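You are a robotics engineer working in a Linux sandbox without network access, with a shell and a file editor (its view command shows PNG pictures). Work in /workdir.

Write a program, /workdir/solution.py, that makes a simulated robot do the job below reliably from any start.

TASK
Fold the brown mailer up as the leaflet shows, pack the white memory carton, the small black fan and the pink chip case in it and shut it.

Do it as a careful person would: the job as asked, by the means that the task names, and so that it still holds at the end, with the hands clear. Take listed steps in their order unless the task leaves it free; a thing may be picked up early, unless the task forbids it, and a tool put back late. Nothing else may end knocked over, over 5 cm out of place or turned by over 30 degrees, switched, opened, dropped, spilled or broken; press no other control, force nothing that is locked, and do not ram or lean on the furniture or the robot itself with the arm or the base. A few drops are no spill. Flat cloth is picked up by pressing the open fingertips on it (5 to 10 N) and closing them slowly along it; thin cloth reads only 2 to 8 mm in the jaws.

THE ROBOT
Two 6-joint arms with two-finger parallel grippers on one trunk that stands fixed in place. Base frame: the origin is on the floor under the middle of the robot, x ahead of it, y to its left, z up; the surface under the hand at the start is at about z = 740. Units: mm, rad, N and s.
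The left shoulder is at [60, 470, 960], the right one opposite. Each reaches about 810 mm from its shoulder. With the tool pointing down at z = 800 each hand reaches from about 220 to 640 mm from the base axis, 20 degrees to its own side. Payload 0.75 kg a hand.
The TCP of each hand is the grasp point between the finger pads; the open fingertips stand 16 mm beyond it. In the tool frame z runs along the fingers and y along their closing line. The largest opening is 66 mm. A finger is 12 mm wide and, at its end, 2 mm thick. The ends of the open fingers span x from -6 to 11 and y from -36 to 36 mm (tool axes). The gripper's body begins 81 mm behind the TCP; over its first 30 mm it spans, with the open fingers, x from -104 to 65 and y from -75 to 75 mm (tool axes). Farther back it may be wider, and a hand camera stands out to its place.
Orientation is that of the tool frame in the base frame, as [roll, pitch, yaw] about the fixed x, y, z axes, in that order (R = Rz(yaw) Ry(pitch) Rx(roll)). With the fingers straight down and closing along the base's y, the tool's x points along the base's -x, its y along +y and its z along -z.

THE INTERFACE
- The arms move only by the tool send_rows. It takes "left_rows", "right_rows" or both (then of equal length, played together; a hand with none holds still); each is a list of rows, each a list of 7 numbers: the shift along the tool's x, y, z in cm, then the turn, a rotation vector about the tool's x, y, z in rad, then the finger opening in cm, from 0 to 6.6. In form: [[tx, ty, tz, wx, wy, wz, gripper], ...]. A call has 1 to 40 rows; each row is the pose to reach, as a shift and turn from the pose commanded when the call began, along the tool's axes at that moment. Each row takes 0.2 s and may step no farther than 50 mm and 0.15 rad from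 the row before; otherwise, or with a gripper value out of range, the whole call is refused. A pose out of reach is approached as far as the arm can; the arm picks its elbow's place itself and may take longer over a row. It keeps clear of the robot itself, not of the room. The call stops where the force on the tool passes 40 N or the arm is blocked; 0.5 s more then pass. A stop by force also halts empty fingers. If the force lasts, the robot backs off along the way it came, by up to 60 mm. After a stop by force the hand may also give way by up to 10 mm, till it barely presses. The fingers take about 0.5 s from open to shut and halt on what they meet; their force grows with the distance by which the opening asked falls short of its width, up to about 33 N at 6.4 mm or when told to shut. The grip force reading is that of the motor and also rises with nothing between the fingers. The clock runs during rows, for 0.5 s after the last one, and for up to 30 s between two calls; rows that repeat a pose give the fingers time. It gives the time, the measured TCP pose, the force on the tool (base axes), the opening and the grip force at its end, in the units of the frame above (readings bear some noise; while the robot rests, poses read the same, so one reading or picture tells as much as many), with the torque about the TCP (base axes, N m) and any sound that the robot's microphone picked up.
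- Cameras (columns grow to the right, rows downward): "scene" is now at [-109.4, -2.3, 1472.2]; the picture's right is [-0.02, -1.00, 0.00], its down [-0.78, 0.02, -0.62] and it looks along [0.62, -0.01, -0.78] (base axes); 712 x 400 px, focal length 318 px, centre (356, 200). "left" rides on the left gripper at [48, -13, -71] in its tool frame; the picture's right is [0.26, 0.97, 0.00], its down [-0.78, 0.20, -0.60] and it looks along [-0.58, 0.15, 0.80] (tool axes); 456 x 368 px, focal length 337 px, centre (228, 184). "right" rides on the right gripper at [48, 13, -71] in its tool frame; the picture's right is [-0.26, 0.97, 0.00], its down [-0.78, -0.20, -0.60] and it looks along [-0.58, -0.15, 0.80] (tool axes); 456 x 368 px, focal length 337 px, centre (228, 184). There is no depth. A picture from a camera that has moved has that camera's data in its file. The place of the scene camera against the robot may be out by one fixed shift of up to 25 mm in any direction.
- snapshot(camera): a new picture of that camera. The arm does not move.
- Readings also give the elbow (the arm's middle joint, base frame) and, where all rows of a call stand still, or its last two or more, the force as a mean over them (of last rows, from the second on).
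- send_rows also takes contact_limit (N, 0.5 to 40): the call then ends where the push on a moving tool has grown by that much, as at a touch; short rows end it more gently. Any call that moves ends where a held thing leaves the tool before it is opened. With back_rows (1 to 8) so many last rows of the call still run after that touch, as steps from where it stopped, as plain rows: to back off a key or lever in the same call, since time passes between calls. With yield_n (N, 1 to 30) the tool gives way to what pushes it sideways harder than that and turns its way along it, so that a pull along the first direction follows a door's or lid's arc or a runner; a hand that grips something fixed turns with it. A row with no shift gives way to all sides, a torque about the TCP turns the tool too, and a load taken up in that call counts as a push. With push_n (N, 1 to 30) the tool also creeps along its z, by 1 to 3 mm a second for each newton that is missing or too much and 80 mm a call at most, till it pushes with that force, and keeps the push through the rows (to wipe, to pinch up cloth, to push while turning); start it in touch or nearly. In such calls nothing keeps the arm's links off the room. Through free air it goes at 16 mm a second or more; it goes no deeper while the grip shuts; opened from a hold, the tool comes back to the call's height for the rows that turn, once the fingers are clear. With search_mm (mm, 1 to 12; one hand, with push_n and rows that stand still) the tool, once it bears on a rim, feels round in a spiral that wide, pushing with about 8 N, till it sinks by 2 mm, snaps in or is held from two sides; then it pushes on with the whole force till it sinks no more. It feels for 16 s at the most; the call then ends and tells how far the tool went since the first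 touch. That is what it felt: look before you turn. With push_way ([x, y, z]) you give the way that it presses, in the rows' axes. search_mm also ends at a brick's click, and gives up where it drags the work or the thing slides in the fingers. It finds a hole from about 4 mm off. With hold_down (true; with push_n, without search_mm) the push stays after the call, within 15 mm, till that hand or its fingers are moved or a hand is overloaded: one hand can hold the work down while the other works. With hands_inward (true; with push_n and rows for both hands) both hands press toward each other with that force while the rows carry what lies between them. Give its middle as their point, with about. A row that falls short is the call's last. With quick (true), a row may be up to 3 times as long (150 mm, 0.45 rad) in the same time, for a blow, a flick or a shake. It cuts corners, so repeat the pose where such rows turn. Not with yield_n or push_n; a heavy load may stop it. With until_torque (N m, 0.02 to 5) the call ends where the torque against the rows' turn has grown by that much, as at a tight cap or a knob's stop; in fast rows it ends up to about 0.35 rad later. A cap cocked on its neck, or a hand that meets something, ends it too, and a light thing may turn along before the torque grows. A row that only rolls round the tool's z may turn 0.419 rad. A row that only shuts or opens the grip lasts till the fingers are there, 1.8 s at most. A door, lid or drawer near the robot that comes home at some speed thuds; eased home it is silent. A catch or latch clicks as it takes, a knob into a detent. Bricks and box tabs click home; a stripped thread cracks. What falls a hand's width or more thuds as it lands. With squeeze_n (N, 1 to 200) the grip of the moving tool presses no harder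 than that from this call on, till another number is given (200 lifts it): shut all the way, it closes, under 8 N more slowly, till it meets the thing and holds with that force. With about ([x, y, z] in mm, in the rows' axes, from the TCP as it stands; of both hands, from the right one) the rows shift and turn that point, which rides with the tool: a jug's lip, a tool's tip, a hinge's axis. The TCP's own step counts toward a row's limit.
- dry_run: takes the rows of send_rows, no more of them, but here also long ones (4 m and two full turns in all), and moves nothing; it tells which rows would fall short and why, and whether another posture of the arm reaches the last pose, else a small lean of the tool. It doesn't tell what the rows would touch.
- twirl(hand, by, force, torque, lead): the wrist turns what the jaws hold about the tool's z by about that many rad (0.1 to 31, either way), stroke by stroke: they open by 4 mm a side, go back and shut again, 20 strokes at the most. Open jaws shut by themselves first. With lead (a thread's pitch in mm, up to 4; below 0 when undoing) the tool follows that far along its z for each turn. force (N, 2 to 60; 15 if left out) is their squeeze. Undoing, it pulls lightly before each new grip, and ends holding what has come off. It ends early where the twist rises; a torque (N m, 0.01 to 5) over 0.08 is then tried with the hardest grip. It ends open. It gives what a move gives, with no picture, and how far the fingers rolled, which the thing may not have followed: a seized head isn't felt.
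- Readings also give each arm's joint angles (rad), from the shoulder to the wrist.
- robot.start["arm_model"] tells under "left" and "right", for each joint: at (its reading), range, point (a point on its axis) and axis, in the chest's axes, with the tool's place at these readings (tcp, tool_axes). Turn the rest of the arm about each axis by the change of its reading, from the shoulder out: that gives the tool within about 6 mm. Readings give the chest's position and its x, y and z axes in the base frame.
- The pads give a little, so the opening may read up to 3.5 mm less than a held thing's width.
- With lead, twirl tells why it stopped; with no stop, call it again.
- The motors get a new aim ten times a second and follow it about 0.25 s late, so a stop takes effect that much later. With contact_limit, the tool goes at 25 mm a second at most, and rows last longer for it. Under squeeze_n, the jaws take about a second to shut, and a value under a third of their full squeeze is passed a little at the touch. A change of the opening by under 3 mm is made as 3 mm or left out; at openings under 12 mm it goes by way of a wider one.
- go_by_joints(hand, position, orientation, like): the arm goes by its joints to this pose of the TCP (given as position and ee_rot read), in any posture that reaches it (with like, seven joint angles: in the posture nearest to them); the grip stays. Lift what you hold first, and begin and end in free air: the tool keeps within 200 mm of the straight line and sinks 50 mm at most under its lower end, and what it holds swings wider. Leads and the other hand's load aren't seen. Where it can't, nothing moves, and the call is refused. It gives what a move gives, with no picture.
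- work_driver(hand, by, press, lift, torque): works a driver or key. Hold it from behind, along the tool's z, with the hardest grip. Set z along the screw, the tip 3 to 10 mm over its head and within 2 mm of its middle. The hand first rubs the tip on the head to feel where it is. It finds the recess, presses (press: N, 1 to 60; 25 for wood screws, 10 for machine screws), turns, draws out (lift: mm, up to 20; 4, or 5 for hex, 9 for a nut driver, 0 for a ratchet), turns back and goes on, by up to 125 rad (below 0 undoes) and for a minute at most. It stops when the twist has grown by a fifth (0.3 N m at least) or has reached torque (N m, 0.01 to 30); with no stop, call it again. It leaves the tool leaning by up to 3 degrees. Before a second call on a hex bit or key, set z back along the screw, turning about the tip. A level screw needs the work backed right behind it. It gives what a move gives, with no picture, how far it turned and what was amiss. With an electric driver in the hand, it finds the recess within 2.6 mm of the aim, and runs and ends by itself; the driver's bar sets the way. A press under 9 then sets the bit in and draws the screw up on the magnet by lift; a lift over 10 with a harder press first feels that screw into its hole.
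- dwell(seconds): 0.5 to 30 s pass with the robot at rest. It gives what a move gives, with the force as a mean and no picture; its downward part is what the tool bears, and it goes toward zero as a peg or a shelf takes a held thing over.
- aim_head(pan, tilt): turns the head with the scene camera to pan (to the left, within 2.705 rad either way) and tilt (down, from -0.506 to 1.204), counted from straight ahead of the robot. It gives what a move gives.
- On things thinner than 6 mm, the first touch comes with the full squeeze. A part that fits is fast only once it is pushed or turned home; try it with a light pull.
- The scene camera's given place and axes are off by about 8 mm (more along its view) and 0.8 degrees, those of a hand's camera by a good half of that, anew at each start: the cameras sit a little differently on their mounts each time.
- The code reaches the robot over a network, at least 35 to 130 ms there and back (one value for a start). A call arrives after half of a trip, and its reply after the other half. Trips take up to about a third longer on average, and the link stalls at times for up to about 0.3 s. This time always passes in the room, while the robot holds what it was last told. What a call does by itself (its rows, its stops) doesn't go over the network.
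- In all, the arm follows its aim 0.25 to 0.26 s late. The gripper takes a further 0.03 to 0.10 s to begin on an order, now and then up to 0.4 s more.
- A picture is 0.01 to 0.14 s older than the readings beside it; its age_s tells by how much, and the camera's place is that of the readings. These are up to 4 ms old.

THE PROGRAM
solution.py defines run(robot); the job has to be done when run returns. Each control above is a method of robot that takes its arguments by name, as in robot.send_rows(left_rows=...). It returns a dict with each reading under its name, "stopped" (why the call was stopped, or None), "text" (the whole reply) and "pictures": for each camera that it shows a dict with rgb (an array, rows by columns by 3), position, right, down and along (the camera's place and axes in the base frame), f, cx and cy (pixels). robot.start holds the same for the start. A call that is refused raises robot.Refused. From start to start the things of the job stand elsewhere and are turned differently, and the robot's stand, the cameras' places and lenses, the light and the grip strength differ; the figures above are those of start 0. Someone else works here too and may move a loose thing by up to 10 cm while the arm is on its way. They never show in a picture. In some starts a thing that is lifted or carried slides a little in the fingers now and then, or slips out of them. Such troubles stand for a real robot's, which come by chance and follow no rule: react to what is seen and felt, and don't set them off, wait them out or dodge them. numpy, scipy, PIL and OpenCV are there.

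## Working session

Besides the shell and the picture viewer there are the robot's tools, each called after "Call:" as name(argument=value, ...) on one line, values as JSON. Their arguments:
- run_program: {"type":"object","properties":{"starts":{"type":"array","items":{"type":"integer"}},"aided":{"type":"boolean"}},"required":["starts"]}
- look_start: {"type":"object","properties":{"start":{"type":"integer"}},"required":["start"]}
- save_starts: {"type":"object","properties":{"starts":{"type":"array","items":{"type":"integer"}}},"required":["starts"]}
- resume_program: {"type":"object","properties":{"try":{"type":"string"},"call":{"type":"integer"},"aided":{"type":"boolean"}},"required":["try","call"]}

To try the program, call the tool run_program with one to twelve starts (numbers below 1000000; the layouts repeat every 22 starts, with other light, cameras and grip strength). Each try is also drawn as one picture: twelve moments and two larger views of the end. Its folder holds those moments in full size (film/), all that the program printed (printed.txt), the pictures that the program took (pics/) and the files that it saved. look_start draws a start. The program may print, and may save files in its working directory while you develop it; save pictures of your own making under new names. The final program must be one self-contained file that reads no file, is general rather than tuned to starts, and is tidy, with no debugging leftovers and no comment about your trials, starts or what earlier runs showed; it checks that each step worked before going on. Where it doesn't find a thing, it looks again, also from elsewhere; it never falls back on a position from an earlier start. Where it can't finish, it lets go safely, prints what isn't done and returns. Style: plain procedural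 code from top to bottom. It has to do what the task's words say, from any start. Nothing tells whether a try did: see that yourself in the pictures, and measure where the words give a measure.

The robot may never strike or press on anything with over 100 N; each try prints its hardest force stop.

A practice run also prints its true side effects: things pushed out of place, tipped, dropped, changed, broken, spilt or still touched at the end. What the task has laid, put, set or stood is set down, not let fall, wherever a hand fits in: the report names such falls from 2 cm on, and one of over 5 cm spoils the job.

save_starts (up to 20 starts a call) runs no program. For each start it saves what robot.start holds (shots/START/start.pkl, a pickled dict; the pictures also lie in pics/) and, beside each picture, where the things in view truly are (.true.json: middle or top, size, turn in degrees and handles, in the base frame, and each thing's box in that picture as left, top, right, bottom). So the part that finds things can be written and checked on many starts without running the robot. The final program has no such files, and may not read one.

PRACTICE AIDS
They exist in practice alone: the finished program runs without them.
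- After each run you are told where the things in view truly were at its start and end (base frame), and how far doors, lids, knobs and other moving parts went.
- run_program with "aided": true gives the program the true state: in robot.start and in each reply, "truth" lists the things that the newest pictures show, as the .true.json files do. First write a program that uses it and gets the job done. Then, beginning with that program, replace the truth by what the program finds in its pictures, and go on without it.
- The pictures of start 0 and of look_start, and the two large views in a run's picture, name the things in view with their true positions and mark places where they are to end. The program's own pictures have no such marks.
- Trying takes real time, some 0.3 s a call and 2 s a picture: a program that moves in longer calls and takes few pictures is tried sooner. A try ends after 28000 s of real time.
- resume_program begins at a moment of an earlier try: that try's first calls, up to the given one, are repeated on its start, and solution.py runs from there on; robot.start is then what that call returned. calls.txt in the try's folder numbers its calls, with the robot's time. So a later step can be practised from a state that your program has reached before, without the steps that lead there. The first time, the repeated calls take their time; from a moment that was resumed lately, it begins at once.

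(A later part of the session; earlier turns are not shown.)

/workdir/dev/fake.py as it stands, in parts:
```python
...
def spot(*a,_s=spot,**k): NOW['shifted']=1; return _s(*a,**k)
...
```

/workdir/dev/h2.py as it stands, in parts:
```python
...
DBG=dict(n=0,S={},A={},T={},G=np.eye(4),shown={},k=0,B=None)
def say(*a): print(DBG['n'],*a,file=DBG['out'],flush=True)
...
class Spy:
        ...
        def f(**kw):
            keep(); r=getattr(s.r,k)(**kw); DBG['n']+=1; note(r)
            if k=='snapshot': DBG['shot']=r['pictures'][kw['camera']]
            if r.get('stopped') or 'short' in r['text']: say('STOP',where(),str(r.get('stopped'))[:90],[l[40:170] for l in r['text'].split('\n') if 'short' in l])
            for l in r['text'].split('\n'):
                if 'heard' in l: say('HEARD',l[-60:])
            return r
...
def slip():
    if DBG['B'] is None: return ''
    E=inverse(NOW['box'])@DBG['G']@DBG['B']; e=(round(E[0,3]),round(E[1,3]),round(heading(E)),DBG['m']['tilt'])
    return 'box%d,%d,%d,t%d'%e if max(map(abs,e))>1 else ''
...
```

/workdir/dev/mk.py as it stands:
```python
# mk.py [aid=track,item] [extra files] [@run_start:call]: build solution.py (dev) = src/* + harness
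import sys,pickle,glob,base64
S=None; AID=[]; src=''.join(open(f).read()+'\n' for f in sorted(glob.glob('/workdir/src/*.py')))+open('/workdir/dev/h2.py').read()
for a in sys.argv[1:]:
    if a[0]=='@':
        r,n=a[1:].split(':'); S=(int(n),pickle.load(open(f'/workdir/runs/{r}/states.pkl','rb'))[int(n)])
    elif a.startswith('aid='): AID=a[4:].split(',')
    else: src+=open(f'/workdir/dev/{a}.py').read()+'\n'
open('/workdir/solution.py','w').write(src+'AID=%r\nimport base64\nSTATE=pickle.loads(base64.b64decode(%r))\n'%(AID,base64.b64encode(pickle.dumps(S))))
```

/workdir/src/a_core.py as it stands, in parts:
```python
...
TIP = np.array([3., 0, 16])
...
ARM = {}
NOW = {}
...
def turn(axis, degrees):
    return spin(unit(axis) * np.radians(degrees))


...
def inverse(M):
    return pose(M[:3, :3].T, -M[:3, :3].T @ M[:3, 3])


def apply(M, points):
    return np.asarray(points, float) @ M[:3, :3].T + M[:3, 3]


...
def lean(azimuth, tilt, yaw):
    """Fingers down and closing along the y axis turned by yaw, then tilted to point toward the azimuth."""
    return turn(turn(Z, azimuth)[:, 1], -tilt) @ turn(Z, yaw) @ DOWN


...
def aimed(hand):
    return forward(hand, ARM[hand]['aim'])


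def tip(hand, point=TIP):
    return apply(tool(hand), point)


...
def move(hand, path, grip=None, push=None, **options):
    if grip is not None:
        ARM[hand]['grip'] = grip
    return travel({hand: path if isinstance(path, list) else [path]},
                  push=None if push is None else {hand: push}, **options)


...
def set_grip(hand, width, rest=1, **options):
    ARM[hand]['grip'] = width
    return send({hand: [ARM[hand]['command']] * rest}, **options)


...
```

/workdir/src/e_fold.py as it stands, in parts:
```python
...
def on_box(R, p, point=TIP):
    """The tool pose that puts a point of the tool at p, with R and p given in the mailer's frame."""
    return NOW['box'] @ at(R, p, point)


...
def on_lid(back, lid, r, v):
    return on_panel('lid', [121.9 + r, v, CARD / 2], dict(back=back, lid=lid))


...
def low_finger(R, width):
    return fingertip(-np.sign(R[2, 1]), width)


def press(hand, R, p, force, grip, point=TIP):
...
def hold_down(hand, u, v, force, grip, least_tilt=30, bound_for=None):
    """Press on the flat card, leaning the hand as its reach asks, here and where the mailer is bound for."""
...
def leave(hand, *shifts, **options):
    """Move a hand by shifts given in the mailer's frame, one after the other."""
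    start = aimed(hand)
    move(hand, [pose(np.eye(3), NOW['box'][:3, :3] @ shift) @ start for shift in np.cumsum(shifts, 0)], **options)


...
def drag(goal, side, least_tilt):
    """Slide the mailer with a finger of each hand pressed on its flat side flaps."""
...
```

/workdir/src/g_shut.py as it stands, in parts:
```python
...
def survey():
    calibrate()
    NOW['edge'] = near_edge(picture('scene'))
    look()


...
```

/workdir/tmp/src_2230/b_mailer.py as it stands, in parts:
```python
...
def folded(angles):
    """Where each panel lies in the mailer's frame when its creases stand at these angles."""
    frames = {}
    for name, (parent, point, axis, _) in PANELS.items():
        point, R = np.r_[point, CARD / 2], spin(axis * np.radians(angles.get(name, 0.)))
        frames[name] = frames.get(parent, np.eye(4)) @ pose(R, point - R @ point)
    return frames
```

Call:
run_program(starts=[1,16,6], aided=true)

```text
start 1: the program ran to its end; ended at 304 s after 173 calls; force stops 0; side effects: mailer is still touched; mailer back is still touched; picture: runs/074_start1/film.png
truly, at the start (base frame, mm): brown mailer middle [334.0, 189.0, 741.0], turned -62.0 degrees; white memory carton middle [521.0, -195.0, 756.0], turned 10.0 degrees; brown mailer inside top [337.0, 191.0, 743.0], turned -62.0 degrees; small black fan middle [536.0, -279.0, 756.0], turned 14.0 degrees; pink chip case middle [507.0, -114.0, 756.0], turned 5.0 degrees; brown mailer front wall middle [254.0, 147.0, 741.0], turned to 0.0 degrees (shut 90.0, open 0.0); brown mailer right outer wall middle [395.0, 74.0, 741.0], turned to -0.0 degrees (shut 90.0, open 0.0); brown mailer right front ear middle [312.0, 40.0, 741.0], turned to -0.0 degrees (shut 90.0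, open 0.0); brown mailer back wall middle [414.0, 232.0, 741.0], turned to -0.0 degrees (shut 90.0, open 0.0); brown mailer left front ear middle [198.0, 254.0, 741.0], turned to -0.0 degrees (shut 90.0, open 0.0); brown mailer left outer wall middle [273.0, 304.0, 741.0], turned to -0.0 degrees (shut 90.0, open 0.0); brown mailer right wall top middle [411.0, 43.0, 741.0], turned to 0.0 degrees (shut 90.0, open 0.0); brown mailer right back ear middle [469.0, 124.0, 741.0], turned to 0.0 degrees (shut 90.0, open 0.0); brown mailer left wall top middle [256.0, 335.0, 741.0], turned to 0.0 degrees (shut 90.0, open 0.0); brown mailer left back ear middle [356.0, 338.0, 741.0], turned to 0.0 degrees (shut 90.0, open 0.0); brown mailer right inner wall middle [427.0, 13.0, 741.0], turned to 0.0 degrees (shut 90.0, open 0.0)
truly, at the end (base frame, mm): brown mailer middle [269.0, 137.0, 741.0], turned -84.0 degrees; white memory carton middle [521.0, -195.0, 756.0], turned 10.0 degrees; brown mailer inside top [273.0, 137.0, 743.0], turned -84.0 degrees; small black fan middle [536.0, -279.0, 756.0], turned 14.0 degrees; pink chip case middle [507.0, -114.0, 756.0], turned 5.0 degrees; brown mailer back wall middle [359.0, 146.0, 741.0], turned to 0.0 degrees (shut 90.0, open 0.0); brown mailer right back ear middle [370.0, 25.0, 742.0], turned to 0.1 degrees (shut 90.0, open 0.0); brown mailer left lid wing middle [438.0, 264.0, 742.0], turned to 0.6 degrees (shut 90.0, open 0.0); brown mailer right outer wall middle [282.0, 8.0, 742.0], turned to 0.3 degrees (shut 90.0, open 0.0); brown mailer lid middle [448.0, 154.0, 742.0], turned to 0.1 degrees (shut 90.0, open 0.0); brown mailer right wall top middle [285.0, -27.0, 742.0], turned to 0.4 degrees (shut 90.0, open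 0.0); brown mailer right lid wing middle [459.0, 45.0, 742.0], turned to 0.5 degrees (shut 90.0, open 0.0); brown mailer left back ear middle [346.0, 266.0, 742.0], turned to 0.1 degrees (shut 90.0, open 0.0); brown mailer tuck flap middle [533.0, 163.0, 742.0], turned to -0.1 degrees (shut 90.0, open 0.0); brown mailer front wall middle [179.0, 128.0, 742.0], turned to 0.0 degrees (shut 90.0, open 0.0); brown mailer right inner wall middle [288.0, -61.0, 742.0], turned to -0.0 degrees (shut 90.0, open 0.0)
truly, parts that move: brown mailer front wall turns from 90 (shut) to 0 (open) degrees: 0 at the start, 0 to 0.1 on the way, 0 at the end; brown mailer right outer wall turns from 90 (shut) to 0 (open) degrees: -0 at the start, -0 to 0.4 on the way, 0.3 at the end; brown mailer right front ear turns from 90 (shut) to 0 (open) degrees: -0 at the start, -0 to -0 on the way, 0 at the end; brown mailer back wall turns from 90 (shut) to 0 (open) degrees: -0 at the start, -0 to 0.7 on the way, 0 at the end; brown mailer left front ear turns from 90 (shut) to 0 (open) degrees: -0 at the start, -0 to -0 on the way, 0 at the end; brown mailer left outer wall turns from 90 (shut) to 0 (open) degrees: -0 at the start, -0 to -0 on the way, 0 at the end; brown mailer right wall top turns from 90 (shut) to 0 (open) degrees: 0 at the start, 0 to 0.6 on the way, 0.4 at the end; brown mailer right back ear turns from 90 (shut) to 0 (open) degrees: 0 at the start, 0 to 0.1 on the way, 0.1 at the end

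start 16: the program ran to its end; ended at 345 s after 192 calls; force stops 0; side effects: mailer is still touched; mailer back is still touched; picture: runs/074_start16/film.png
truly, at the start (base frame, mm): brown mailer middle [373.0, 243.0, 741.0], turned -71.0 degrees; white memory carton middle [499.0, -107.0, 756.0], turned 80.0 degrees; brown mailer inside top [377.0, 244.0, 743.0], turned -71.0 degrees; small black fan middle [583.0, -122.0, 756.0], turned 84.0 degrees; pink chip case middle [419.0, -92.0, 756.0], turned 75.0 degrees; brown mailer front wall middle [288.0, 214.0, 741.0], turned to 0.0 degrees (shut 90.0, open 0.0); brown mailer right outer wall middle [415.0, 120.0, 741.0], turned to -0.0 degrees (shut 90.0, open 0.0); brown mailer right front ear middle [327.0, 100.0, 741.0], turned to -0.0 degrees (shut 90.0, open 0.0); brown mailer back wall middle [459.0, 272.0, 741.0], turned to -0.0 degrees (shut 90.0, open 0.0); brown mailer right wall top middle [426.0, 87.0, 741.0], turned to 0.0 degrees (shut 90.0, open 0.0); brown mailer right back ear middle [496.0, 156.0, 741.0], turned to 0.0 degrees (shut 90.0, open 0.0); brown mailer right inner wall middle [437.0, 54.0, 741.0], turned to 0.0 degrees (shut 90.0, open 0.0); brown mailer left outer wall middle [332.0, 366.0, 741.0], turned to -0.0 degrees (shut 90.0, open 0.0); brown mailer left front ear middle [250.0, 330.0, 741.0], turned to -0.0 degrees (shut 90.0, open 0.0); brown mailer left back ear middle [420.0, 386.0, 741.0], turned to 0.0 degrees (shut 90.0, open 0.0); brown mailer left wall top middle [321.0, 399.0, 741.0], turned to 0.0 degrees (shut 90.0, open 0.0)
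truly, at the end (base frame, mm): brown mailer middle [267.0, 143.0, 741.0], turned -89.0 degrees; white memory carton middle [490.0, -135.0, 756.0], turned 90.0 degrees; brown mailer inside top [271.0, 143.0, 743.0], turned -89.0 degrees; small black fan middle [574.0, -134.0, 756.0], turned 95.0 degrees; pink chip case middle [408.0, -134.0, 756.0], turned 85.0 degrees; brown mailer back wall middle [358.0, 145.0, 741.0], turned to -0.0 degrees (shut 90.0, open 0.0); brown mailer left lid wing middle [445.0, 257.0, 742.0], turned to 0.8 degrees (shut 90.0, open 0.0); brown mailer right back ear middle [359.0, 23.0, 742.0], turned to 0.1 degrees (shut 90.0, open 0.0); brown mailer right outer wall middle [270.0, 13.0, 742.0], turned to 0.2 degrees (shut 90.0, open 0.0); brown mailer lid middle [446.0, 147.0, 741.0], turned to 0.0 degrees (shut 90.0, open 0.0); brown mailer right lid wing middle [450.0, 36.0, 742.0], turned to 0.6 degrees (shut 90.0, open 0.0); brown mailer right wall top middle [271.0, -22.0, 742.0], turned to 0.3 degrees (shut 90.0, open 0.0); brown mailer tuck flap middle [532.0, 148.0, 742.0], turned to 0.4 degrees (shut 90.0, open 0.0); brown mailer left back ear middle [353.0, 266.0, 742.0], turned to 0.2 degrees (shut 90.0, open 0.0); brown mailer front wall middle [177.0, 141.0, 742.0], turned to 0.1 degrees (shut 90.0, open 0.0); brown mailer right inner wall middle [271.0, -57.0, 742.0], turned to 0.1 degrees (shut 90.0, open 0.0)
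truly, parts that move: brown mailer front wall turns from 90 (shut) to 0 (open) degrees: 0 at the start, 0 to 0.2 on the way, 0.1 at the end; brown mailer right outer wall turns from 90 (shut) to 0 (open) degrees: -0 at the start, -0 to 0.2 on the way, 0.2 at the end; brown mailer right front ear turns from 90 (shut) to 0 (open) degrees: -0 at the start, -0 to -0 on the way, 0 at the end; brown mailer back wall turns from 90 (shut) to 0 (open) degrees: -0 at the start, -0 to -0 on the way, -0 at the end; brown mailer right wall top turns from 90 (shut) to 0 (open) degrees: 0 at the start, 0 to 0.5 on the way, 0.3 at the end; brown mailer right back ear turns from 90 (shut) to 0 (open) degrees: 0 at the start, 0 to 0.1 on the way, 0.1 at the end; brown mailer right inner wall turns from 90 (shut) to 0 (open) degrees: 0 at the start, -0.1 to 0.1 on the way, 0.1 at the end; brown mailer left outer wall turns from 90 (shut) to 0 (open) degrees: -0 at the start, -0 to -0 on the way, 0 at the end

start 6: the program ran to its end; ended at 271 s after 152 calls; force stops 0; side effects: mailer is still touched; mailer back is still touched; picture: runs/074_start6/film.png
truly, at the start (base frame, mm): brown mailer middle [341.0, 49.0, 741.0], turned -77.0 degrees; white memory carton middle [401.0, -261.0, 756.0], turned -85.0 degrees; brown mailer inside top [345.0, 50.0, 743.0], turned -77.0 degrees; small black fan middle [316.0, -269.0, 756.0], turned -81.0 degrees; pink chip case middle [482.0, -254.0, 756.0], turned -90.0 degrees; brown mailer front wall middle [253.0, 29.0, 741.0], turned to 0.0 degrees (shut 90.0, open 0.0); brown mailer left front ear middle [227.0, 148.0, 741.0], turned to -0.0 degrees (shut 90.0, open 0.0); brown mailer left outer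 wall middle [312.0, 176.0, 741.0], turned to -0.0 degrees (shut 90.0, open 0.0); brown mailer right front ear middle [280.0, -89.0, 741.0], turned to -0.0 degrees (shut 90.0, open 0.0); order board middle [401.0, -261.0, 744.0], turned -85.0 degrees; brown mailer back wall middle [429.0, 69.0, 741.0], turned to -0.0 degrees (shut 90.0, open 0.0); brown mailer right outer wall middle [369.0, -78.0, 741.0], turned to -0.0 degrees (shut 90.0, open 0.0); brown mailer left wall top middle [305.0, 210.0, 741.0], turned to 0.0 degrees (shut 90.0, open 0.0); brown mailer left back ear middle [401.0, 187.0, 741.0], turned to 0.0 degrees (shut 90.0, open 0.0); brown mailer right wall top middle [377.0, -112.0, 741.0], turned to 0.0 degrees (shut 90.0, open 0.0); brown mailer left inner wall middle [297.0, 243.0, 741.0], turned to 0.0 degrees (shut 90.0, open 0.0)
truly, at the end (base frame, mm): brown mailer middle [272.0, 128.0, 741.0], turned -84.0 degrees; white memory carton middle [401.0, -261.0, 756.0], turned -85.0 degrees; brown mailer inside top [276.0, 129.0, 743.0], turned -84.0 degrees; small black fan middle [316.0, -269.0, 756.0], turned -81.0 degrees; pink chip case middle [482.0, -254.0, 756.0], turned -90.0 degrees; brown mailer back wall middle [362.0, 138.0, 741.0], turned to -0.0 degrees (shut 90.0, open 0.0); brown mailer left lid wing middle [439.0, 257.0, 742.0], turned to 1.3 degrees (shut 90.0, open 0.0); brown mailer right back ear middle [374.0, 17.0, 742.0], turned to 0.6 degrees (shut 90.0, open 0.0); brown mailer right outer wall middle [286.0, -1.0, 742.0], turned to 0.2 degrees (shut 90.0, open 0.0); brown mailer lid middle [450.0, 148.0, 742.0], turned to 0.1 degrees (shut 90.0, open 0.0); brown mailer right wall top middle [290.0, -36.0, 742.0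], turned to 0.4 degrees (shut 90.0, open 0.0); brown mailer right lid wing middle [463.0, 38.0, 742.0], turned to 0.4 degrees (shut 90.0, open 0.0); brown mailer tuck flap middle [535.0, 157.0, 742.0], turned to -0.0 degrees (shut 90.0, open 0.0); brown mailer left back ear middle [348.0, 258.0, 742.0], turned to 0.1 degrees (shut 90.0, open 0.0); brown mailer front wall middle [182.0, 118.0, 742.0], turned to 0.2 degrees (shut 90.0, open 0.0); brown mailer right inner wall middle [294.0, -70.0, 742.0], turned to -0.0 degrees (shut 90.0, open 0.0)
truly, parts that move: brown mailer front wall turns from 90 (shut) to 0 (open) degrees: 0 at the start, 0 to 0.2 on the way, 0.2 at the end; brown mailer left front ear turns from 90 (shut) to 0 (open) degrees: -0 at the start, -0 to -0 on the way, 0 at the end; brown mailer left outer wall turns from 90 (shut) to 0 (open) degrees: -0 at the start, -0 to -0 on the way, 0 at the end; brown mailer right front ear turns from 90 (shut) to 0 (open) degrees: -0 at the start, -0 to 0.2 on the way, 0.2 at the end; brown mailer back wall turns from 90 (shut) to 0 (open) degrees: -0 at the start, -0 to 0.6 on the way, -0 at the end; brown mailer right outer wall turns from 90 (shut) to 0 (open) degrees: -0 at the start, -0 to 0.3 on the way, 0.2 at the end; brown mailer left wall top turns from 90 (shut) to 0 (open) degrees: 0 at the start, 0 to 0.4 on the way, 0.4 at the end; brown mailer left back ear turns from 90 (shut) to 0 (open) degrees: 0 at the start, 0 to 0.1 on the way, 0.1 at the end
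```

```bash
cd /workdir; for s in 1 16; do echo == $s; grep -E "REL|TRIAL|STOP" runs/074_start$s/out.txt | cut -d' ' -f3- | sed 's/,t0//'; done
```

```text
== 1
A 4 36 12 2 0
land lid0.0 w0.0 b0.0 out4.2 up-1.1 al1.3 hi3.4 tilt4.0 g65.6/0.0 
shut lid0.0 w0.0 b-0.0 out0.4 up-0.7 al0.9 hi2.0 tilt3.3 g46.7/8.7 
a0 lid1.4 w0.9 b0.0 out1.1 up-1.0 al-0.9 hi2.5 tilt3.3 g40.2/2.3 box-2,-1,1
a2 lid2.6 w1.4 b0.0 out0.1 up-0.6 al0.0 hi4.5 tilt5.2 g35.8/2.5 box-2,-1,1
a4 lid4.2 w2.1 b0.0 out-0.0 up-0.7 al0.2 hi6.5 tilt7.0 g35.8/2.5 box-2,-1,1
a7 lid6.9 w3.1 b0.1 out0.0 up-0.8 al-0.0 hi10.0 tilt9.9 g35.8/2.6 box-2,-1,1
a10 lid9.1 w3.9 b0.2 out-0.2 up-0.7 al-0.1 hi13.4 tilt13.1 g36.0/2.5 box-2,-1,1
a13 lid11.0 w4.7 b0.5 out-0.5 up-0.8 al0.6 hi16.2 tilt15.9 g36.0/2.6 box-2,-1,1
wait lid11.0 w4.7 b0.5 out0.4 up-1.0 al0.3 hi16.0 tilt16.0 g35.7/1.6 box-3,-1,1
B 6 40 16 7 3
land lid0.0 w1.3 b0.0 out4.5 up-1.6 al0.6 hi5.8 tilt6.1 g65.3/0.0 
shut lid0.0 w0.9 b0.0 out0.2 up-1.4 al-1.0 hi2.5 tilt5.0 g41.3/3.7 box-2,-1,1
a0 lid1.1 w1.5 b0.0 out-0.5 up-1.4 al-0.6 hi3.4 tilt5.2 g41.3/4.0 box-2,-1,1
a2 lid2.2 w1.9 b0.0 out-0.3 up-1.3 al-0.4 hi5.8 tilt7.2 g41.0/2.2 box-2,-1,1
a4 lid4.1 w2.3 b0.0 out-0.3 up-1.2 al-0.3 hi8.6 tilt9.1 g41.0/2.1 box-2,-1,1
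a7 lid6.3 w3.3 b0.0 out-0.2 up-1.1 al-0.2 hi12.4 tilt12.2 g41.0/2.5 box-2,-1,1
a10 lid8.4 w4.2 b0.2 out-0.2 up-1.1 al-0.4 hi15.9 tilt15.0 g41.0/2.1 box-2,-1,1
a13 lid10.3 w5.0 b0.3 out-0.4 up-1.3 al-0.3 hi18.9 tilt17.9 g41.0/2.5 box-2,-1,1
wait lid10.4 w5.1 b0.3 out-0.5 up-1.2 al-0.4 hi19.1 tilt18.2 g40.6/2.3 box-2,-1,1
C 4 66 200 2 16
land lid0.2 w1.3 b-0.0 out4.2 up-2.2 al-0.9 hi3.2 tilt4.1 g65.4/0.1 
shut lid0.3 w1.1 b0.0 out0.1 up-2.1 al-1.4 hi2.2 tilt3.1 g65.9/0.3 
a0 lid2.0 w1.7 b0.0 out0.2 up-1.9 al-1.3 hi4.5 tilt3.1 g65.9/0.1 
a2 lid3.8 w2.4 b0.0 out-0.5 up-1.7 al-0.5 hi9.2 tilt5.2 g65.9/0.1 
a4 lid5.1 w3.0 b0.0 out-0.7 up-1.7 al-0.9 hi13.0 tilt7.2 g65.9/0.7 
a7 lid7.6 w3.9 b0.0 out-0.6 up-1.6 al-0.7 hi19.5 tilt10.2 g65.9/0.1 
a10 lid9.2 w4.9 b0.2 out-0.8 up-1.9 al-0.9 hi24.5 tilt13.2 g65.9/0.1 
a13 lid11.6 w5.8 b0.3 out-0.9 up-1.5 al-0.8 hi30.5 tilt15.9 g65.9/0.2 
wait lid11.6 w5.8 b0.3 out-1.0 up-1.5 al-0.8 hi30.7 tilt16.2 g65.9/0.0 
D 6 0 4 3 0
land lid0.0 w1.2 b0.0 out5.0 up-1.4 al-0.1 hi6.0 tilt6.1 g65.8/0.0 
shut lid0.0 w1.0 b0.0 out0.1 up-0.9 al-2.5 hi3.9 tilt5.6 g47.2/2.8 
a0 lid1.0 w1.5 b0.0 out0.7 up-1.6 al-2.1 hi4.0 tilt5.8 g44.6/2.2 
a2 lid4.2 w2.4 b0.0 out0.4 up-1.2 al-1.8 hi6.1 tilt7.0 g35.8/2.8 
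a4 lid6.0 w3.2 b0.0 out0.5 up-1.2 al-1.7 hi8.5 tilt8.9 g36.0/2.9 
a7 lid8.7 w4.0 b0.1 out0.4 up-1.2 al-1.6 hi11.9 tilt11.9 g35.8/2.7 
a10 lid11.2 w5.2 b0.3 out0.2 up-1.2 al-1.6 hi15.3 tilt14.9 g35.8/2.2 
a13 lid13.5 w6.5 b0.5 out0.3 up-1.1 al-1.4 hi18.5 tilt17.9 g35.8/2.7 
wait lid14.0 w6.8 b0.7 out0.5 up-1.2 al-4.1 hi15.3 tilt18.2 g29.3/3.0 box-2,-1,2
E 14 40 16 5 3
land lid0.0 w1.0 b0.0 out6.0 up-1.1 al0.2 hi14.9 tilt14.0 g65.1/0.1 
shut lid0.1 w0.1 b0.0 out0.8 up-0.4 al-2.1 hi8.9 tilt12.9 g41.0/3.7 
a0 lid0.7 w0.8 b0.0 out-0.1 up-0.8 al-0.4 hi9.3 tilt13.2 g41.3/4.9 
a2 lid2.2 w1.6 b0.0 out-0.2 up-0.6 al-0.2 hi11.7 tilt15.1 g40.6/2.9 
a4 lid4.3 w2.0 b0.0 out-0.4 up-0.5 al-0.4 hi14.6 tilt17.1 g40.6/3.5 
a7 lid6.3 w2.6 b0.0 out-0.5 up-0.3 al-0.4 hi18.1 tilt20.0 g40.8/3.0 
a10 lid8.7 w3.8 b0.1 out-0.5 up-0.5 al-0.2 hi21.2 tilt22.9 g40.6/2.3 
a13 lid10.5 w4.4 b0.2 out-0.5 up-0.5 al-0.5 hi24.1 tilt25.9 g40.6/3.1 
wait lid10.8 w4.6 b0.2 out-0.3 up-0.0 al-0.4 hi25.1 tilt26.4 g40.5/2.4 
F 6 40 16 7 3
land lid0.1 w1.3 b-0.0 out4.2 up-1.3 al-0.1 hi5.9 tilt5.8 g65.9/0.1 
shut lid0.0 w0.7 b0.0 out-0.3 up-0.8 al-0.9 hi3.0 tilt5.0 g41.3/3.6 
a0 lid0.9 w1.2 b0.0 out0.7 up-0.9 al-3.0 hi3.8 tilt5.3 g41.3/3.2 box-2,-2,2
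a2 lid2.2 w1.7 b0.0 out0.5 up-0.8 al-2.4 hi4.9 tilt5.3 g41.1/3.5 box-2,-2,2
a4 lid3.8 w2.2 b0.0 out0.6 up-0.8 al-2.8 hi6.0 tilt5.3 g41.1/3.5 box-2,-2,2
a7 lid6.0 w3.0 b0.0 out0.6 up-0.8 al-3.1 hi7.7 tilt5.3 g41.1/3.0 box-2,-2,2
a10 lid8.9 w4.0 b0.1 out0.6 up-1.4 al-3.2 hi9.3 tilt5.3 g41.0/2.6 box-2,-2,2
a13 lid11.0 w4.8 b0.2 out0.4 up-1.0 al-2.8 hi11.3 tilt5.3 g41.0/1.9 box-2,-2,2
wait lid11.5 w5.0 b0.2 out0.5 up-0.9 al-2.7 hi11.8 tilt5.3 g41.3/3.0 box-2,-2,2
== 16
drag:13 None ["ar as the arm can: row 25 (row 25: the arm would meet the robot's body; short by 4.0 mm and 0.0 rad)"]
A 4 36 12 2 0
land lid0.0 w0.0 b-0.0 out8.4 up-0.6 al3.4 hi3.5 tilt3.6 g65.8/0.0 
shut lid0.0 w0.0 b-0.0 out-0.7 up-0.4 al-0.5 hi2.1 tilt3.4 g41.6/10.4 
a0 lid2.6 w0.9 b-0.0 out-1.0 up-0.3 al0.9 hi3.8 tilt3.4 g38.2/2.6 box-2,0,0
a2 lid3.2 w1.2 b-0.0 out-1.1 up-0.1 al1.2 hi5.6 tilt5.3 g37.8/1.8 box-2,0,0
a4 lid4.4 w1.6 b0.0 out-1.1 up-0.2 al1.0 hi7.8 tilt7.5 g37.9/1.3 box-2,0,0
a7 lid6.7 w2.8 b0.0 out-1.2 up-0.1 al2.0 hi11.3 tilt10.3 g37.9/1.8 box-2,-1,0
a10 lid8.5 w4.1 b0.0 out-1.3 up0.4 al2.4 hi15.1 tilt13.4 g37.9/1.8 box-2,-1,0
a13 lid0.1 w0.8 b-0.0 out-7.9 up20.9 al1.1 hi31.9 tilt16.8 g37.3/0.1 box-2,-1,0
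wait lid0.1 w0.8 b-0.0 out-7.0 up20.7 al0.9 hi31.8 tilt16.9 g37.3/0.0 box-2,-1,0
B 6 40 16 7 3
land lid0.1 w0.8 b-0.0 out4.3 up-1.0 al0.1 hi6.2 tilt6.0 g65.6/0.0 
shut lid0.1 w-0.0 b-0.0 out-0.3 up-0.3 al-0.7 hi3.2 tilt4.8 g41.3/2.8 box-3,-1,1
a0 lid0.7 w-0.0 b-0.0 out-0.5 up-0.3 al-3.5 hi4.0 tilt5.3 g41.2/2.2 box-4,-1,2
a2 lid1.8 w0.2 b-0.0 out-0.4 up0.3 al-4.6 hi6.9 tilt7.6 g40.9/1.4 box-4,-1,2
a4 lid3.2 w0.6 b-0.0 out-0.4 up0.3 al-4.9 hi9.3 tilt9.4 g41.0/1.7 box-4,-1,2
a7 lid5.6 w1.6 b0.0 out-0.6 up0.2 al-4.7 hi12.9 tilt12.3 g41.0/2.0 box-4,-1,2
a10 lid8.2 w2.4 b0.0 out-0.5 up0.2 al-4.9 hi16.7 tilt15.1 g41.0/2.6 box-4,-1,2
a13 lid0.0 w1.0 b0.0 out-5.7 up18.7 al-4.5 hi32.0 tilt18.9 g40.4/0.0 box-4,-1,2
wait lid0.0 w1.0 b-0.0 out-5.9 up18.9 al-5.6 hi32.2 tilt19.0 g40.4/0.1 box-4,-1,2
C 4 66 200 2 16
land lid0.0 w0.1 b-0.0 out3.7 up-0.7 al0.7 hi3.8 tilt4.0 g65.2/0.0 
shut lid0.0 w0.0 b0.0 out-1.1 up-0.4 al4.1 hi3.2 tilt3.1 g66.0/0.2 box-2,-1,0
a0 lid1.8 w0.5 b-0.0 out-0.3 up-0.5 al-0.1 hi5.0 tilt2.9 g66.0/0.4 box-2,-1,1
a2 lid2.7 w1.1 b-0.0 out-0.9 up-0.2 al2.4 hi9.0 tilt5.1 g66.0/0.3 box-2,-2,1
a4 lid4.0 w1.6 b-0.0 out-1.2 up-0.5 al2.5 hi12.3 tilt6.9 g66.0/0.8 box-2,-2,1
a7 lid6.2 w2.6 b0.0 out-0.4 up-0.5 al2.0 hi18.4 tilt9.9 g66.0/0.1 box-3,-2,1
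a10 lid8.6 w3.6 b0.0 out-0.4 up-0.5 al2.0 hi24.6 tilt13.1 g66.0/0.1 box-3,-2,1
a13 lid10.9 w5.4 b0.0 out-0.6 up-0.5 al2.1 hi30.6 tilt16.1 g66.0/0.1 box-3,-2,1
wait lid10.6 w5.4 b0.0 out-0.7 up0.0 al2.1 hi31.1 tilt16.3 g66.0/0.1 box-3,-2,1
D 6 0 4 3 0
land lid0.0 w0.5 b-0.0 out5.6 up-0.7 al0.3 hi6.3 tilt5.9 g65.8/0.0 
shut lid0.0 w0.3 b-0.0 out-0.8 up-0.5 al-0.3 hi3.9 tilt5.3 g47.3/2.2 
a0 lid1.3 w0.3 b-0.0 out-0.4 up-0.5 al-1.5 hi4.0 tilt5.3 g38.5/3.0 box-2,-1,1
a2 lid3.1 w1.1 b-0.0 out-0.5 up-0.4 al-1.2 hi5.9 tilt7.3 g34.2/2.9 box-2,-1,1
a4 lid5.0 w1.8 b0.0 out-0.6 up-0.4 al-1.0 hi8.0 tilt8.8 g34.2/2.9 box-2,-1,1
a7 lid7.8 w3.1 b0.0 out-1.2 up-0.1 al-0.7 hi11.9 tilt12.2 g34.2/2.6 box-2,-1,1
a10 lid11.2 w4.1 b0.0 out-1.4 up-0.2 al-0.3 hi15.4 tilt15.2 g34.2/2.7 box-2,-1,1
a13 lid0.3 w0.6 b-0.0 out-8.9 up24.4 al-1.1 hi34.9 tilt19.0 g31.6/0.1 box-2,-1,1
wait lid0.3 w0.6 b-0.0 out-24.0 up28.9 al-1.9 hi28.9 tilt19.1 g0.0/1.7 box-2,-1,1
E 14 40 16 5 3
land lid0.3 w0.6 b-0.0 out4.3 up-0.9 al0.7 hi15.6 tilt14.3 g64.9/0.1 
shut lid0.1 w0.3 b-0.0 out-0.9 up-0.5 al-2.3 hi8.6 tilt12.7 g41.0/3.8 
a0 lid1.2 w0.8 b-0.0 out-1.4 up-0.6 al0.4 hi9.9 tilt13.3 g41.3/3.8 box-2,-2,1
a2 lid2.1 w0.8 b-0.0 out-0.6 up-0.2 al0.4 hi12.0 tilt15.1 g40.8/2.8 box-3,-2,1
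a4 lid3.8 w0.9 b-0.0 out-0.7 up-0.3 al0.2 hi14.4 tilt17.1 g40.8/3.0 box-3,-2,1
a7 lid6.3 w2.0 b0.0 out-0.8 up-0.2 al0.3 hi18.1 tilt20.1 g40.8/2.1 box-3,-2,1
a10 lid8.6 w3.0 b0.0 out-0.8 up0.0 al0.1 hi21.9 tilt23.3 g40.9/2.8 box-3,-2,1
a13 lid11.0 w3.8 b0.0 out-0.5 up-0.1 al-3.5 hi25.0 tilt26.1 g40.9/2.6 box-3,-2,2
wait lid11.0 w3.9 b0.0 out-0.4 up-0.1 al-3.4 hi24.9 tilt26.2 g40.6/1.6 box-3,-2,2
F 6 40 16 7 3
land lid0.0 w0.0 b-0.0 out4.1 up-0.5 al0.5 hi6.5 tilt6.2 g65.4/0.1 
shut lid0.1 w0.0 b-0.0 out-0.8 up-0.7 al3.1 hi2.8 tilt4.9 g40.6/2.4 box-2,-1,0
a0 lid1.1 w0.7 b-0.0 out-0.7 up-0.7 al1.3 hi4.1 tilt5.5 g41.0/4.2 box-3,-2,1
a2 lid2.5 w1.2 b-0.0 out-0.8 up-0.4 al1.4 hi5.4 tilt5.5 g40.7/2.8 box-3,-2,1
a4 lid3.9 w1.4 b-0.0 out-0.7 up-0.1 al1.5 hi6.6 tilt5.4 g40.4/2.5 box-3,-2,1
a7 lid6.3 w2.2 b-0.0 out-0.7 up-0.5 al1.6 hi8.0 tilt5.4 g40.6/3.0 box-3,-2,1
a10 lid8.4 w3.5 b0.0 out-0.7 up-0.4 al1.3 hi9.7 tilt5.4 g40.6/2.6 box-3,-2,1
a13 lid10.6 w4.9 b0.0 out-0.8 up-0.4 al1.5 hi11.5 tilt5.4 g40.6/2.9 box-3,-2,1
wait lid11.0 w5.1 b0.0 out-0.9 up-0.4 al1.6 hi11.8 tilt5.4 g40.7/3.3 box-3,-2,1
```

```bash
cd /workdir; cat > dev/e29.py <<'EOF'
def rel(R):
    B=DBG['G']@DBG['B']; F=B@folded(DBG['A'])['left wing']; w=ARM['left']['width']
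    P=apply(inverse(F),tip('left',low_finger(R,w)))-[220.8,113,0]; n=turn(Z,19)[:,0]
    h=apply(inverse(B),tip('right')); d=(tip('left')-apply(aimed('left'),TIP))@(NOW['box'][:3,:3]@n)
    return P,'%.1f(o%.1f u%.1f f%.1f d%.0f)'%(DBG['A'].get('lid',0),P@n,P[2],NOW['reply']['left_grasp_force'],d),h
def trial(tag,tilt,close,down,inward,co=1.):
    R=lean(199,tilt,109); n=turn(Z,19)[:,0]; E=np.array([220.8,113,0])
    press('left',R,E+5*n-3*Z,2,60,low_finger(R,60)); P,s,h0=rel(R); out=[s]
    w=close; bias=inward+30-w/2-5
    move('left',on_box(R,E-bias*n-3*Z,low_finger(R,w)),grip=close,push=-down*Z,step=3,rest=3,squeeze_n=200); out.append(rel(R)[1])
    r0=98.9-bias*n[0]; v0=113-bias*n[1]
    for a in (0,4,7,9.5,12,14,16,18):
        move('left',on_box(lean(199,tilt+co*a,109),on_lid(0,a,r0,v0)-Z,low_finger(R,w)),step=4,rest=0); P,s,h=rel(R)
        if a!=4: out.append(s)
        if P[2]>5 or DBG['A']['lid']>13.5: break
    say('TRIAL',tag,'tilt',tilt,'w',close,'down',down,'bias',bias,'co',co,slip(),'holder',(h-h0)[:2],'\n   REL',*out)
    move('left',on_box(R,on_lid(0,2,r0,v0)-Z+4*Z*(P[2]>5),low_finger(R,w)),step=4,rest=0)
    set_grip('left',60,rest=2); leave('left',[12+inward,4,0],[0,0,60])
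    NOW['box']=DBG['G']@DBG['B']
def do_job():
    survey()
    drag(spot(max(295, NOW['edge'] + 20), 140, -3, (10, 5, 0, -5, -10), (0, -10, -20), left=[294, 135, 266]), 122, 0)
    hold_down('right', 62, 40, 18, 66, 43)
    trial('A',4,44,3,2)
    trial('B',4,44,3,7)
    trial('C',4,44,3,12)
    trial('D',4,44,3,18)
    trial('E',4,44,3,12,0.)
    trial('F',4,44,3,12,2.)
    trial('G',14,44,3,12,1.)
    trial('H',25,44,3,12,1.)
    trial('I',4,44,10,12,1.)
EOF
python3 dev/mk.py e29
```

```text
(no output)
```

Call:
run_program(starts=[16], aided=true)

```text
start 16: the program ran to its end; ended at 185 s after 92 calls; force stops 0; side effects: none; picture: runs/075_start16/film.png
truly, at the start (base frame, mm): brown mailer middle [373.0, 243.0, 741.0], turned -71.0 degrees; white memory carton middle [499.0, -107.0, 756.0], turned 80.0 degrees; brown mailer inside top [377.0, 244.0, 743.0], turned -71.0 degrees; small black fan middle [583.0, -122.0, 756.0], turned 84.0 degrees; pink chip case middle [419.0, -92.0, 756.0], turned 75.0 degrees; brown mailer front wall middle [288.0, 214.0, 741.0], turned to 0.0 degrees (shut 90.0, open 0.0); brown mailer right outer wall middle [415.0, 120.0, 741.0], turned to -0.0 degrees (shut 90.0, open 0.0); brown mailer right front ear middle [327.0, 100.0, 741.0], turned to -0.0 degrees (shut 90.0, open 0.0); brown mailer back wall middle [459.0, 272.0, 741.0], turned to -0.0 degrees (shut 90.0, open 0.0); brown mailer right wall top middle [426.0, 87.0, 741.0], turned to 0.0 degrees (shut 90.0, open 0.0); brown mailer right back ear middle [496.0, 156.0, 741.0], turned to 0.0 degrees (shut 90.0, open 0.0); brown mailer right inner wall middle [437.0, 54.0, 741.0], turned to 0.0 degrees (shut 90.0, open 0.0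); brown mailer left outer wall middle [332.0, 366.0, 741.0], turned to -0.0 degrees (shut 90.0, open 0.0); brown mailer left front ear middle [250.0, 330.0, 741.0], turned to -0.0 degrees (shut 90.0, open 0.0); brown mailer left back ear middle [420.0, 386.0, 741.0], turned to 0.0 degrees (shut 90.0, open 0.0); brown mailer left wall top middle [321.0, 399.0, 741.0], turned to 0.0 degrees (shut 90.0, open 0.0)
truly, at the end (base frame, mm): brown mailer middle [302.0, 194.0, 742.0], turned -88.0 degrees; white memory carton middle [497.0, -115.0, 756.0], turned 83.0 degrees; brown mailer inside top [306.0, 194.0, 743.0], turned -88.0 degrees; small black fan middle [580.0, -126.0, 756.0], turned 88.0 degrees; pink chip case middle [416.0, -104.0, 756.0], turned 78.0 degrees; brown mailer left inner wall middle [294.0, 393.0, 742.0], turned to -0.0 degrees (shut 90.0, open 0.0); brown mailer right inner wall middle [310.0, -5.0, 742.0], turned to -0.0 degrees (shut 90.0, open 0.0); brown mailer left wall top middle [295.0, 359.0, 742.0], turned to 0.4 degrees (shut 90.0, open 0.0); brown mailer right wall top middle [309.0, 29.0, 742.0], turned to 0.1 degrees (shut 90.0, open 0.0); brown mailer right front ear middle [218.0, 69.0, 742.0], turned to 0.0 degrees (shut 90.0, open 0.0); brown mailer left front ear middle [208.0, 311.0, 742.0], turned to 0.0 degrees (shut 90.0, open 0.0); brown mailer left outer wall middle [297.0, 324.0, 742.0], turned to -0.0 degrees (shut 90.0, open 0.0); brown mailer right outer wall middle [307.0, 64.0, 742.0], turned to -0.0 degrees (shut 90.0, open 0.0); brown mailer left back ear middle [386.0, 319.0, 742.0], turned to 0.0 degrees (shut 90.0, open 0.0); brown mailer right back ear middle [396.0, 77.0, 742.0], turned to 0.1 degrees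 (shut 90.0, open 0.0); brown mailer front wall middle [212.0, 190.0, 742.0], turned to 0.1 degrees (shut 90.0, open 0.0)
truly, parts that move: brown mailer front wall turns from 90 (shut) to 0 (open) degrees: 0 at the start, 0 to 0.1 on the way, 0.1 at the end; brown mailer right outer wall turns from 90 (shut) to 0 (open) degrees: -0 at the start, -0 to -0 on the way, -0 at the end; brown mailer right front ear turns from 90 (shut) to 0 (open) degrees: -0 at the start, -0 to -0 on the way, 0 at the end; brown mailer back wall turns from 90 (shut) to 0 (open) degrees: -0 at the start, -0 to -0 on the way, -0 at the end; brown mailer right wall top turns from 90 (shut) to 0 (open) degrees: 0 at the start, 0 to 0.3 on the way, 0.1 at the end; brown mailer right back ear turns from 90 (shut) to 0 (open) degrees: 0 at the start, 0 to 0.1 on the way, 0.1 at the end; brown mailer right inner wall turns from 90 (shut) to 0 (open) degrees: 0 at the start, -0.2 to 0.1 on the way, -0 at the end; brown mailer left outer wall turns from 90 (shut) to 0 (open) degrees: -0 at the start, -0 to -0 on the way, -0 at the end
GIVEUP a place is out of reach of the right hand
```

```bash
cd /workdir; grep -E "REL|TRIAL|STOP|GIVE" runs/075*/out.txt | sed 's/,t0//' | cut -c1-330
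```

```text
92 GIVEUP a place is out of reach of the right hand ['do_job', 'hold_down', 'press', 'swing']
```

```bash
cd /workdir; python3 - <<'EOF'
s=open('dev/e29.py').read()
s=s.replace("    hold_down('right', 62, 40, 18, 66, 43)\n","""    v=max(v for v in range(-40,56,5) if np.linalg.norm(apply(NOW['box'],[62,v,0])[:2]-[60,-470])<738)
    say('TRIAL hold',v); hold_down('right', 62, v, 20, 66, 43)
""")
open('dev/e29.py','w').write(s)
EOF
python3 dev/mk.py e29
```

```text
(no output)
```

Call:
run_program(starts=[16], aided=true)

```text
start 16: the program ran to its end; ended at 389 s after 235 calls; force stops 0; side effects: mailer is still touched; mailer back is still touched; picture: runs/076_start16/film.png
truly, at the start (base frame, mm): brown mailer middle [373.0, 243.0, 741.0], turned -71.0 degrees; white memory carton middle [499.0, -107.0, 756.0], turned 80.0 degrees; brown mailer inside top [377.0, 244.0, 743.0], turned -71.0 degrees; small black fan middle [583.0, -122.0, 756.0], turned 84.0 degrees; pink chip case middle [419.0, -92.0, 756.0], turned 75.0 degrees; brown mailer front wall middle [288.0, 214.0, 741.0], turned to 0.0 degrees (shut 90.0, open 0.0); brown mailer right outer wall middle [415.0, 120.0, 741.0], turned to -0.0 degrees (shut 90.0, open 0.0); brown mailer right front ear middle [327.0, 100.0, 741.0], turned to -0.0 degrees (shut 90.0, open 0.0); brown mailer back wall middle [459.0, 272.0, 741.0], turned to -0.0 degrees (shut 90.0, open 0.0); brown mailer right wall top middle [426.0, 87.0, 741.0], turned to 0.0 degrees (shut 90.0, open 0.0); brown mailer right back ear middle [496.0, 156.0, 741.0], turned to 0.0 degrees (shut 90.0, open 0.0); brown mailer right inner wall middle [437.0, 54.0, 741.0], turned to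 0.0 degrees (shut 90.0, open 0.0); brown mailer left outer wall middle [332.0, 366.0, 741.0], turned to -0.0 degrees (shut 90.0, open 0.0); brown mailer left front ear middle [250.0, 330.0, 741.0], turned to -0.0 degrees (shut 90.0, open 0.0); brown mailer left back ear middle [420.0, 386.0, 741.0], turned to 0.0 degrees (shut 90.0, open 0.0); brown mailer left wall top middle [321.0, 399.0, 741.0], turned to 0.0 degrees (shut 90.0, open 0.0)
truly, at the end (base frame, mm): brown mailer middle [267.0, 172.0, 742.0], turned -79.0 degrees; white memory carton middle [500.0, -116.0, 756.0], turned 83.0 degrees; brown mailer inside top [271.0, 172.0, 743.0], turned -79.0 degrees; small black fan middle [584.0, -127.0, 756.0], turned 87.0 degrees; pink chip case middle [419.0, -105.0, 756.0], turned 77.0 degrees; brown mailer back wall middle [356.0, 189.0, 741.0], turned to -0.0 degrees (shut 90.0, open 0.0); brown mailer left lid wing middle [422.0, 315.0, 742.0], turned to 1.1 degrees (shut 90.0, open 0.0); brown mailer lid middle [443.0, 206.0, 742.0], turned to 0.3 degrees (shut 90.0, open 0.0); brown mailer right back ear middle [378.0, 70.0, 742.0], turned to 0.1 degrees (shut 90.0, open 0.0); brown mailer left back ear middle [331.0, 308.0, 742.0], turned to 0.2 degrees (shut 90.0, open 0.0); brown mailer tuck flap middle [526.0, 223.0, 742.0], turned to 0.0 degrees (shut 90.0, open 0.0); brown mailer right lid wing middle [465.0, 98.0, 742.0], turned to 0.5 degrees (shut 90.0, open 0.0); brown mailer right outer wall middle [292.0, 44.0, 742.0], turned to 0.2 degrees (shut 90.0, open 0.0); brown mailer left outer wall middle [241.0, 299.0, 742.0], turned to 0.0 degrees (shut 90.0, open 0.0); brown mailer front wall middle [178.0, 154.0, 742.0], turned to 0.0 degrees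 (shut 90.0, open 0.0); brown mailer right wall top middle [298.0, 10.0, 742.0], turned to 0.2 degrees (shut 90.0, open 0.0)
truly, parts that move: brown mailer front wall turns from 90 (shut) to 0 (open) degrees: 0 at the start, 0 to 0.1 on the way, 0 at the end; brown mailer right outer wall turns from 90 (shut) to 0 (open) degrees: -0 at the start, -0 to 0.5 on the way, 0.2 at the end; brown mailer right front ear turns from 90 (shut) to 0 (open) degrees: -0 at the start, -0 to -0 on the way, 0 at the end; brown mailer back wall turns from 90 (shut) to 0 (open) degrees: -0 at the start, -0 to -0 on the way, -0 at the end; brown mailer right wall top turns from 90 (shut) to 0 (open) degrees: 0 at the start, 0 to 0.7 on the way, 0.2 at the end; brown mailer right back ear turns from 90 (shut) to 0 (open) degrees: 0 at the start, 0 to 0.1 on the way, 0.1 at the end; brown mailer right inner wall turns from 90 (shut) to 0 (open) degrees: 0 at the start, -0.2 to 0.6 on the way, -0.2 at the end; brown mailer left outer wall turns from 90 (shut) to 0 (open) degrees: -0 at the start, -0 to 0.3 on the way, 0 at the end
```

```bash
cd /workdir; grep -E "REL|TRIAL|STOP|GIVE" runs/076*/out.txt | sed 's/,t0//' | cut -c1-330
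```

```text
87 TRIAL hold 0
105 TRIAL A tilt 4 w 44 down 3 bias 5.0 co 1.0  holder [-0.2  0. ] 
   REL 0.0(o5.3 u-0.8 f0.0 d1) 0.0(o-1.1 u-0.9 f1.9 d3) 1.3(o-1.7 u-0.9 f2.8 d3) 6.6(o-1.8 u0.0 f1.3 d3) 0.0(o-6.2 u15.9 f0.0 d-0)
121 TRIAL B tilt 4 w 44 down 3 bias 10.0 co 1.0 box-2,-1,1 holder [ 1.7 -0.1] 
   REL 0.0(o6.3 u-1.4 f0.1 d1) 0.0(o-1.1 u-0.9 f2.7 d7) 2.0(o-1.7 u-0.6 f2.6 d6) 7.0(o-1.0 u-0.7 f2.7 d6) 8.6(o-1.3 u-0.5 f2.3 d5) 10.8(o-1.3 u-0.3 f2.5 d5) 11.7(o-1.5 u-0.2 f2.3 d6) 0.3(o-8.6 u23.6 f0.0 d1)
140 TRIAL C tilt 4 w 44 down 3 bias 15.0 co 1.0 box-4,-2,1 holder [4.  0.8] 
   REL 0.2(o6.3 u-1.9 f0.1 d1) 0.3(o-1.1 u-0.5 f3.8 d9) 2.4(o-1.2 u-0.6 f3.4 d9) 7.3(o-2.2 u-0.4 f2.8 d8) 9.3(o-2.2 u-0.2 f2.7 d8) 10.7(o-1.3 u-0.5 f2.7 d8) 12.4(o-1.3 u-0.3 f2.2 d8) 13.7(o-1.2 u-0.2 f2.4 d8)
156 TRIAL D tilt 4 w 44 down 3 bias 21.0 co 1.0 box-8,-5,2 holder [8.3 2.9] 
   REL 0.0(o2.6 u-1.5 f0.1 d-2) 0.0(o-2.0 u-0.5 f4.1 d11) 1.9(o-1.3 u-0.6 f3.9 d10) 6.2(o-1.8 u-0.2 f3.4 d9) 7.4(o-1.9 u-0.4 f3.4 d9) 9.1(o-1.9 u0.0 f4.0 d9) 10.7(o-1.8 u-0.2 f3.9 d9) 12.0(o-1.6 u-0.5 f3.3 d9) 13.4(o-1.1 u-0.3 f3.5 d9)
171 TRIAL E tilt 4 w 44 down 3 bias 15.0 co 0.0 box-4,-2,1 holder [4.1 0.2] 
   REL 0.0(o3.0 u-1.1 f0.1 d-2) 0.1(o-1.7 u-0.7 f3.6 d9) 2.0(o-2.0 u-0.8 f3.9 d9) 7.5(o-1.3 u-0.7 f4.2 d9) 9.5(o-1.8 u-0.2 f3.5 d8) 11.2(o-1.7 u-0.2 f3.6 d8) 12.6(o-1.0 u-0.3 f3.7 d8) 13.6(o-1.2 u-0.3 f3.7 d8)
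186 TRIAL F tilt 4 w 44 down 3 bias 15.0 co 2.0 box-5,-2,1 holder [5.3 0.9] 
   REL 0.5(o2.5 u-2.3 f0.1 d-2) 0.4(o-1.1 u-1.0 f3.8 d8) 1.9(o-1.3 u-0.8 f3.6 d8) 6.3(o-0.9 u-0.7 f2.7 d7) 8.4(o-1.2 u-0.9 f3.0 d7) 9.8(o-1.5 u-0.8 f3.3 d7) 11.5(o-1.2 u-0.9 f2.6 d7) 0.4(o-7.5 u22.3 f0.0 d4)
200 TRIAL G tilt 14 w 44 down 3 bias 15.0 co 1.0 box-3,-2,1 holder [3.2 0.1] 
   REL 0.4(o4.6 u-1.5 f0.0 d-0) 0.0(o-0.9 u0.0 f3.6 d10) 1.7(o-1.4 u0.2 f3.9 d10) 5.9(o-1.9 u0.4 f3.2 d8) 7.3(o-1.7 u0.2 f3.0 d8) 9.3(o-1.8 u0.8 f2.4 d8) 0.1(o-13.7 u19.3 f0.1 d-1)
216 TRIAL H tilt 25 w 44 down 3 bias 15.0 co 1.0 box-4,-2,1 holder [4.2 1. ] 
   REL 0.1(o5.1 u-0.9 f0.0 d0) 0.0(o-2.1 u-0.1 f3.3 d11) 1.6(o-1.5 u-0.0 f3.7 d10) 5.1(o-2.1 u0.1 f3.1 d8) 7.1(o-2.3 u0.2 f3.0 d8) 8.9(o-1.9 u0.1 f3.2 d8) 10.2(o-1.1 u-0.1 f3.1 d8) 0.3(o-10.9 u22.3 f0.0 d1)
232 TRIAL I tilt 4 w 44 down 10 bias 15.0 co 1.0 box-2,-2,1 holder [-0.6  2.1] 
   REL 0.0(o3.5 u-0.7 f0.1 d-1) 0.0(o-1.8 u-0.5 f2.1 d11) 1.3(o-1.4 u-0.8 f4.6 d9) 6.4(o-2.0 u-0.2 f4.3 d9) 8.6(o-1.9 u-0.2 f3.5 d9) 10.9(o-2.0 u-0.2 f3.9 d9) 12.1(o-2.1 u-0.1 f3.7 d9) 13.0(o-2.4 u-0.1 f3.7 d9) 14.5(o-2.2 u-0.4 f3.6 d9)
```

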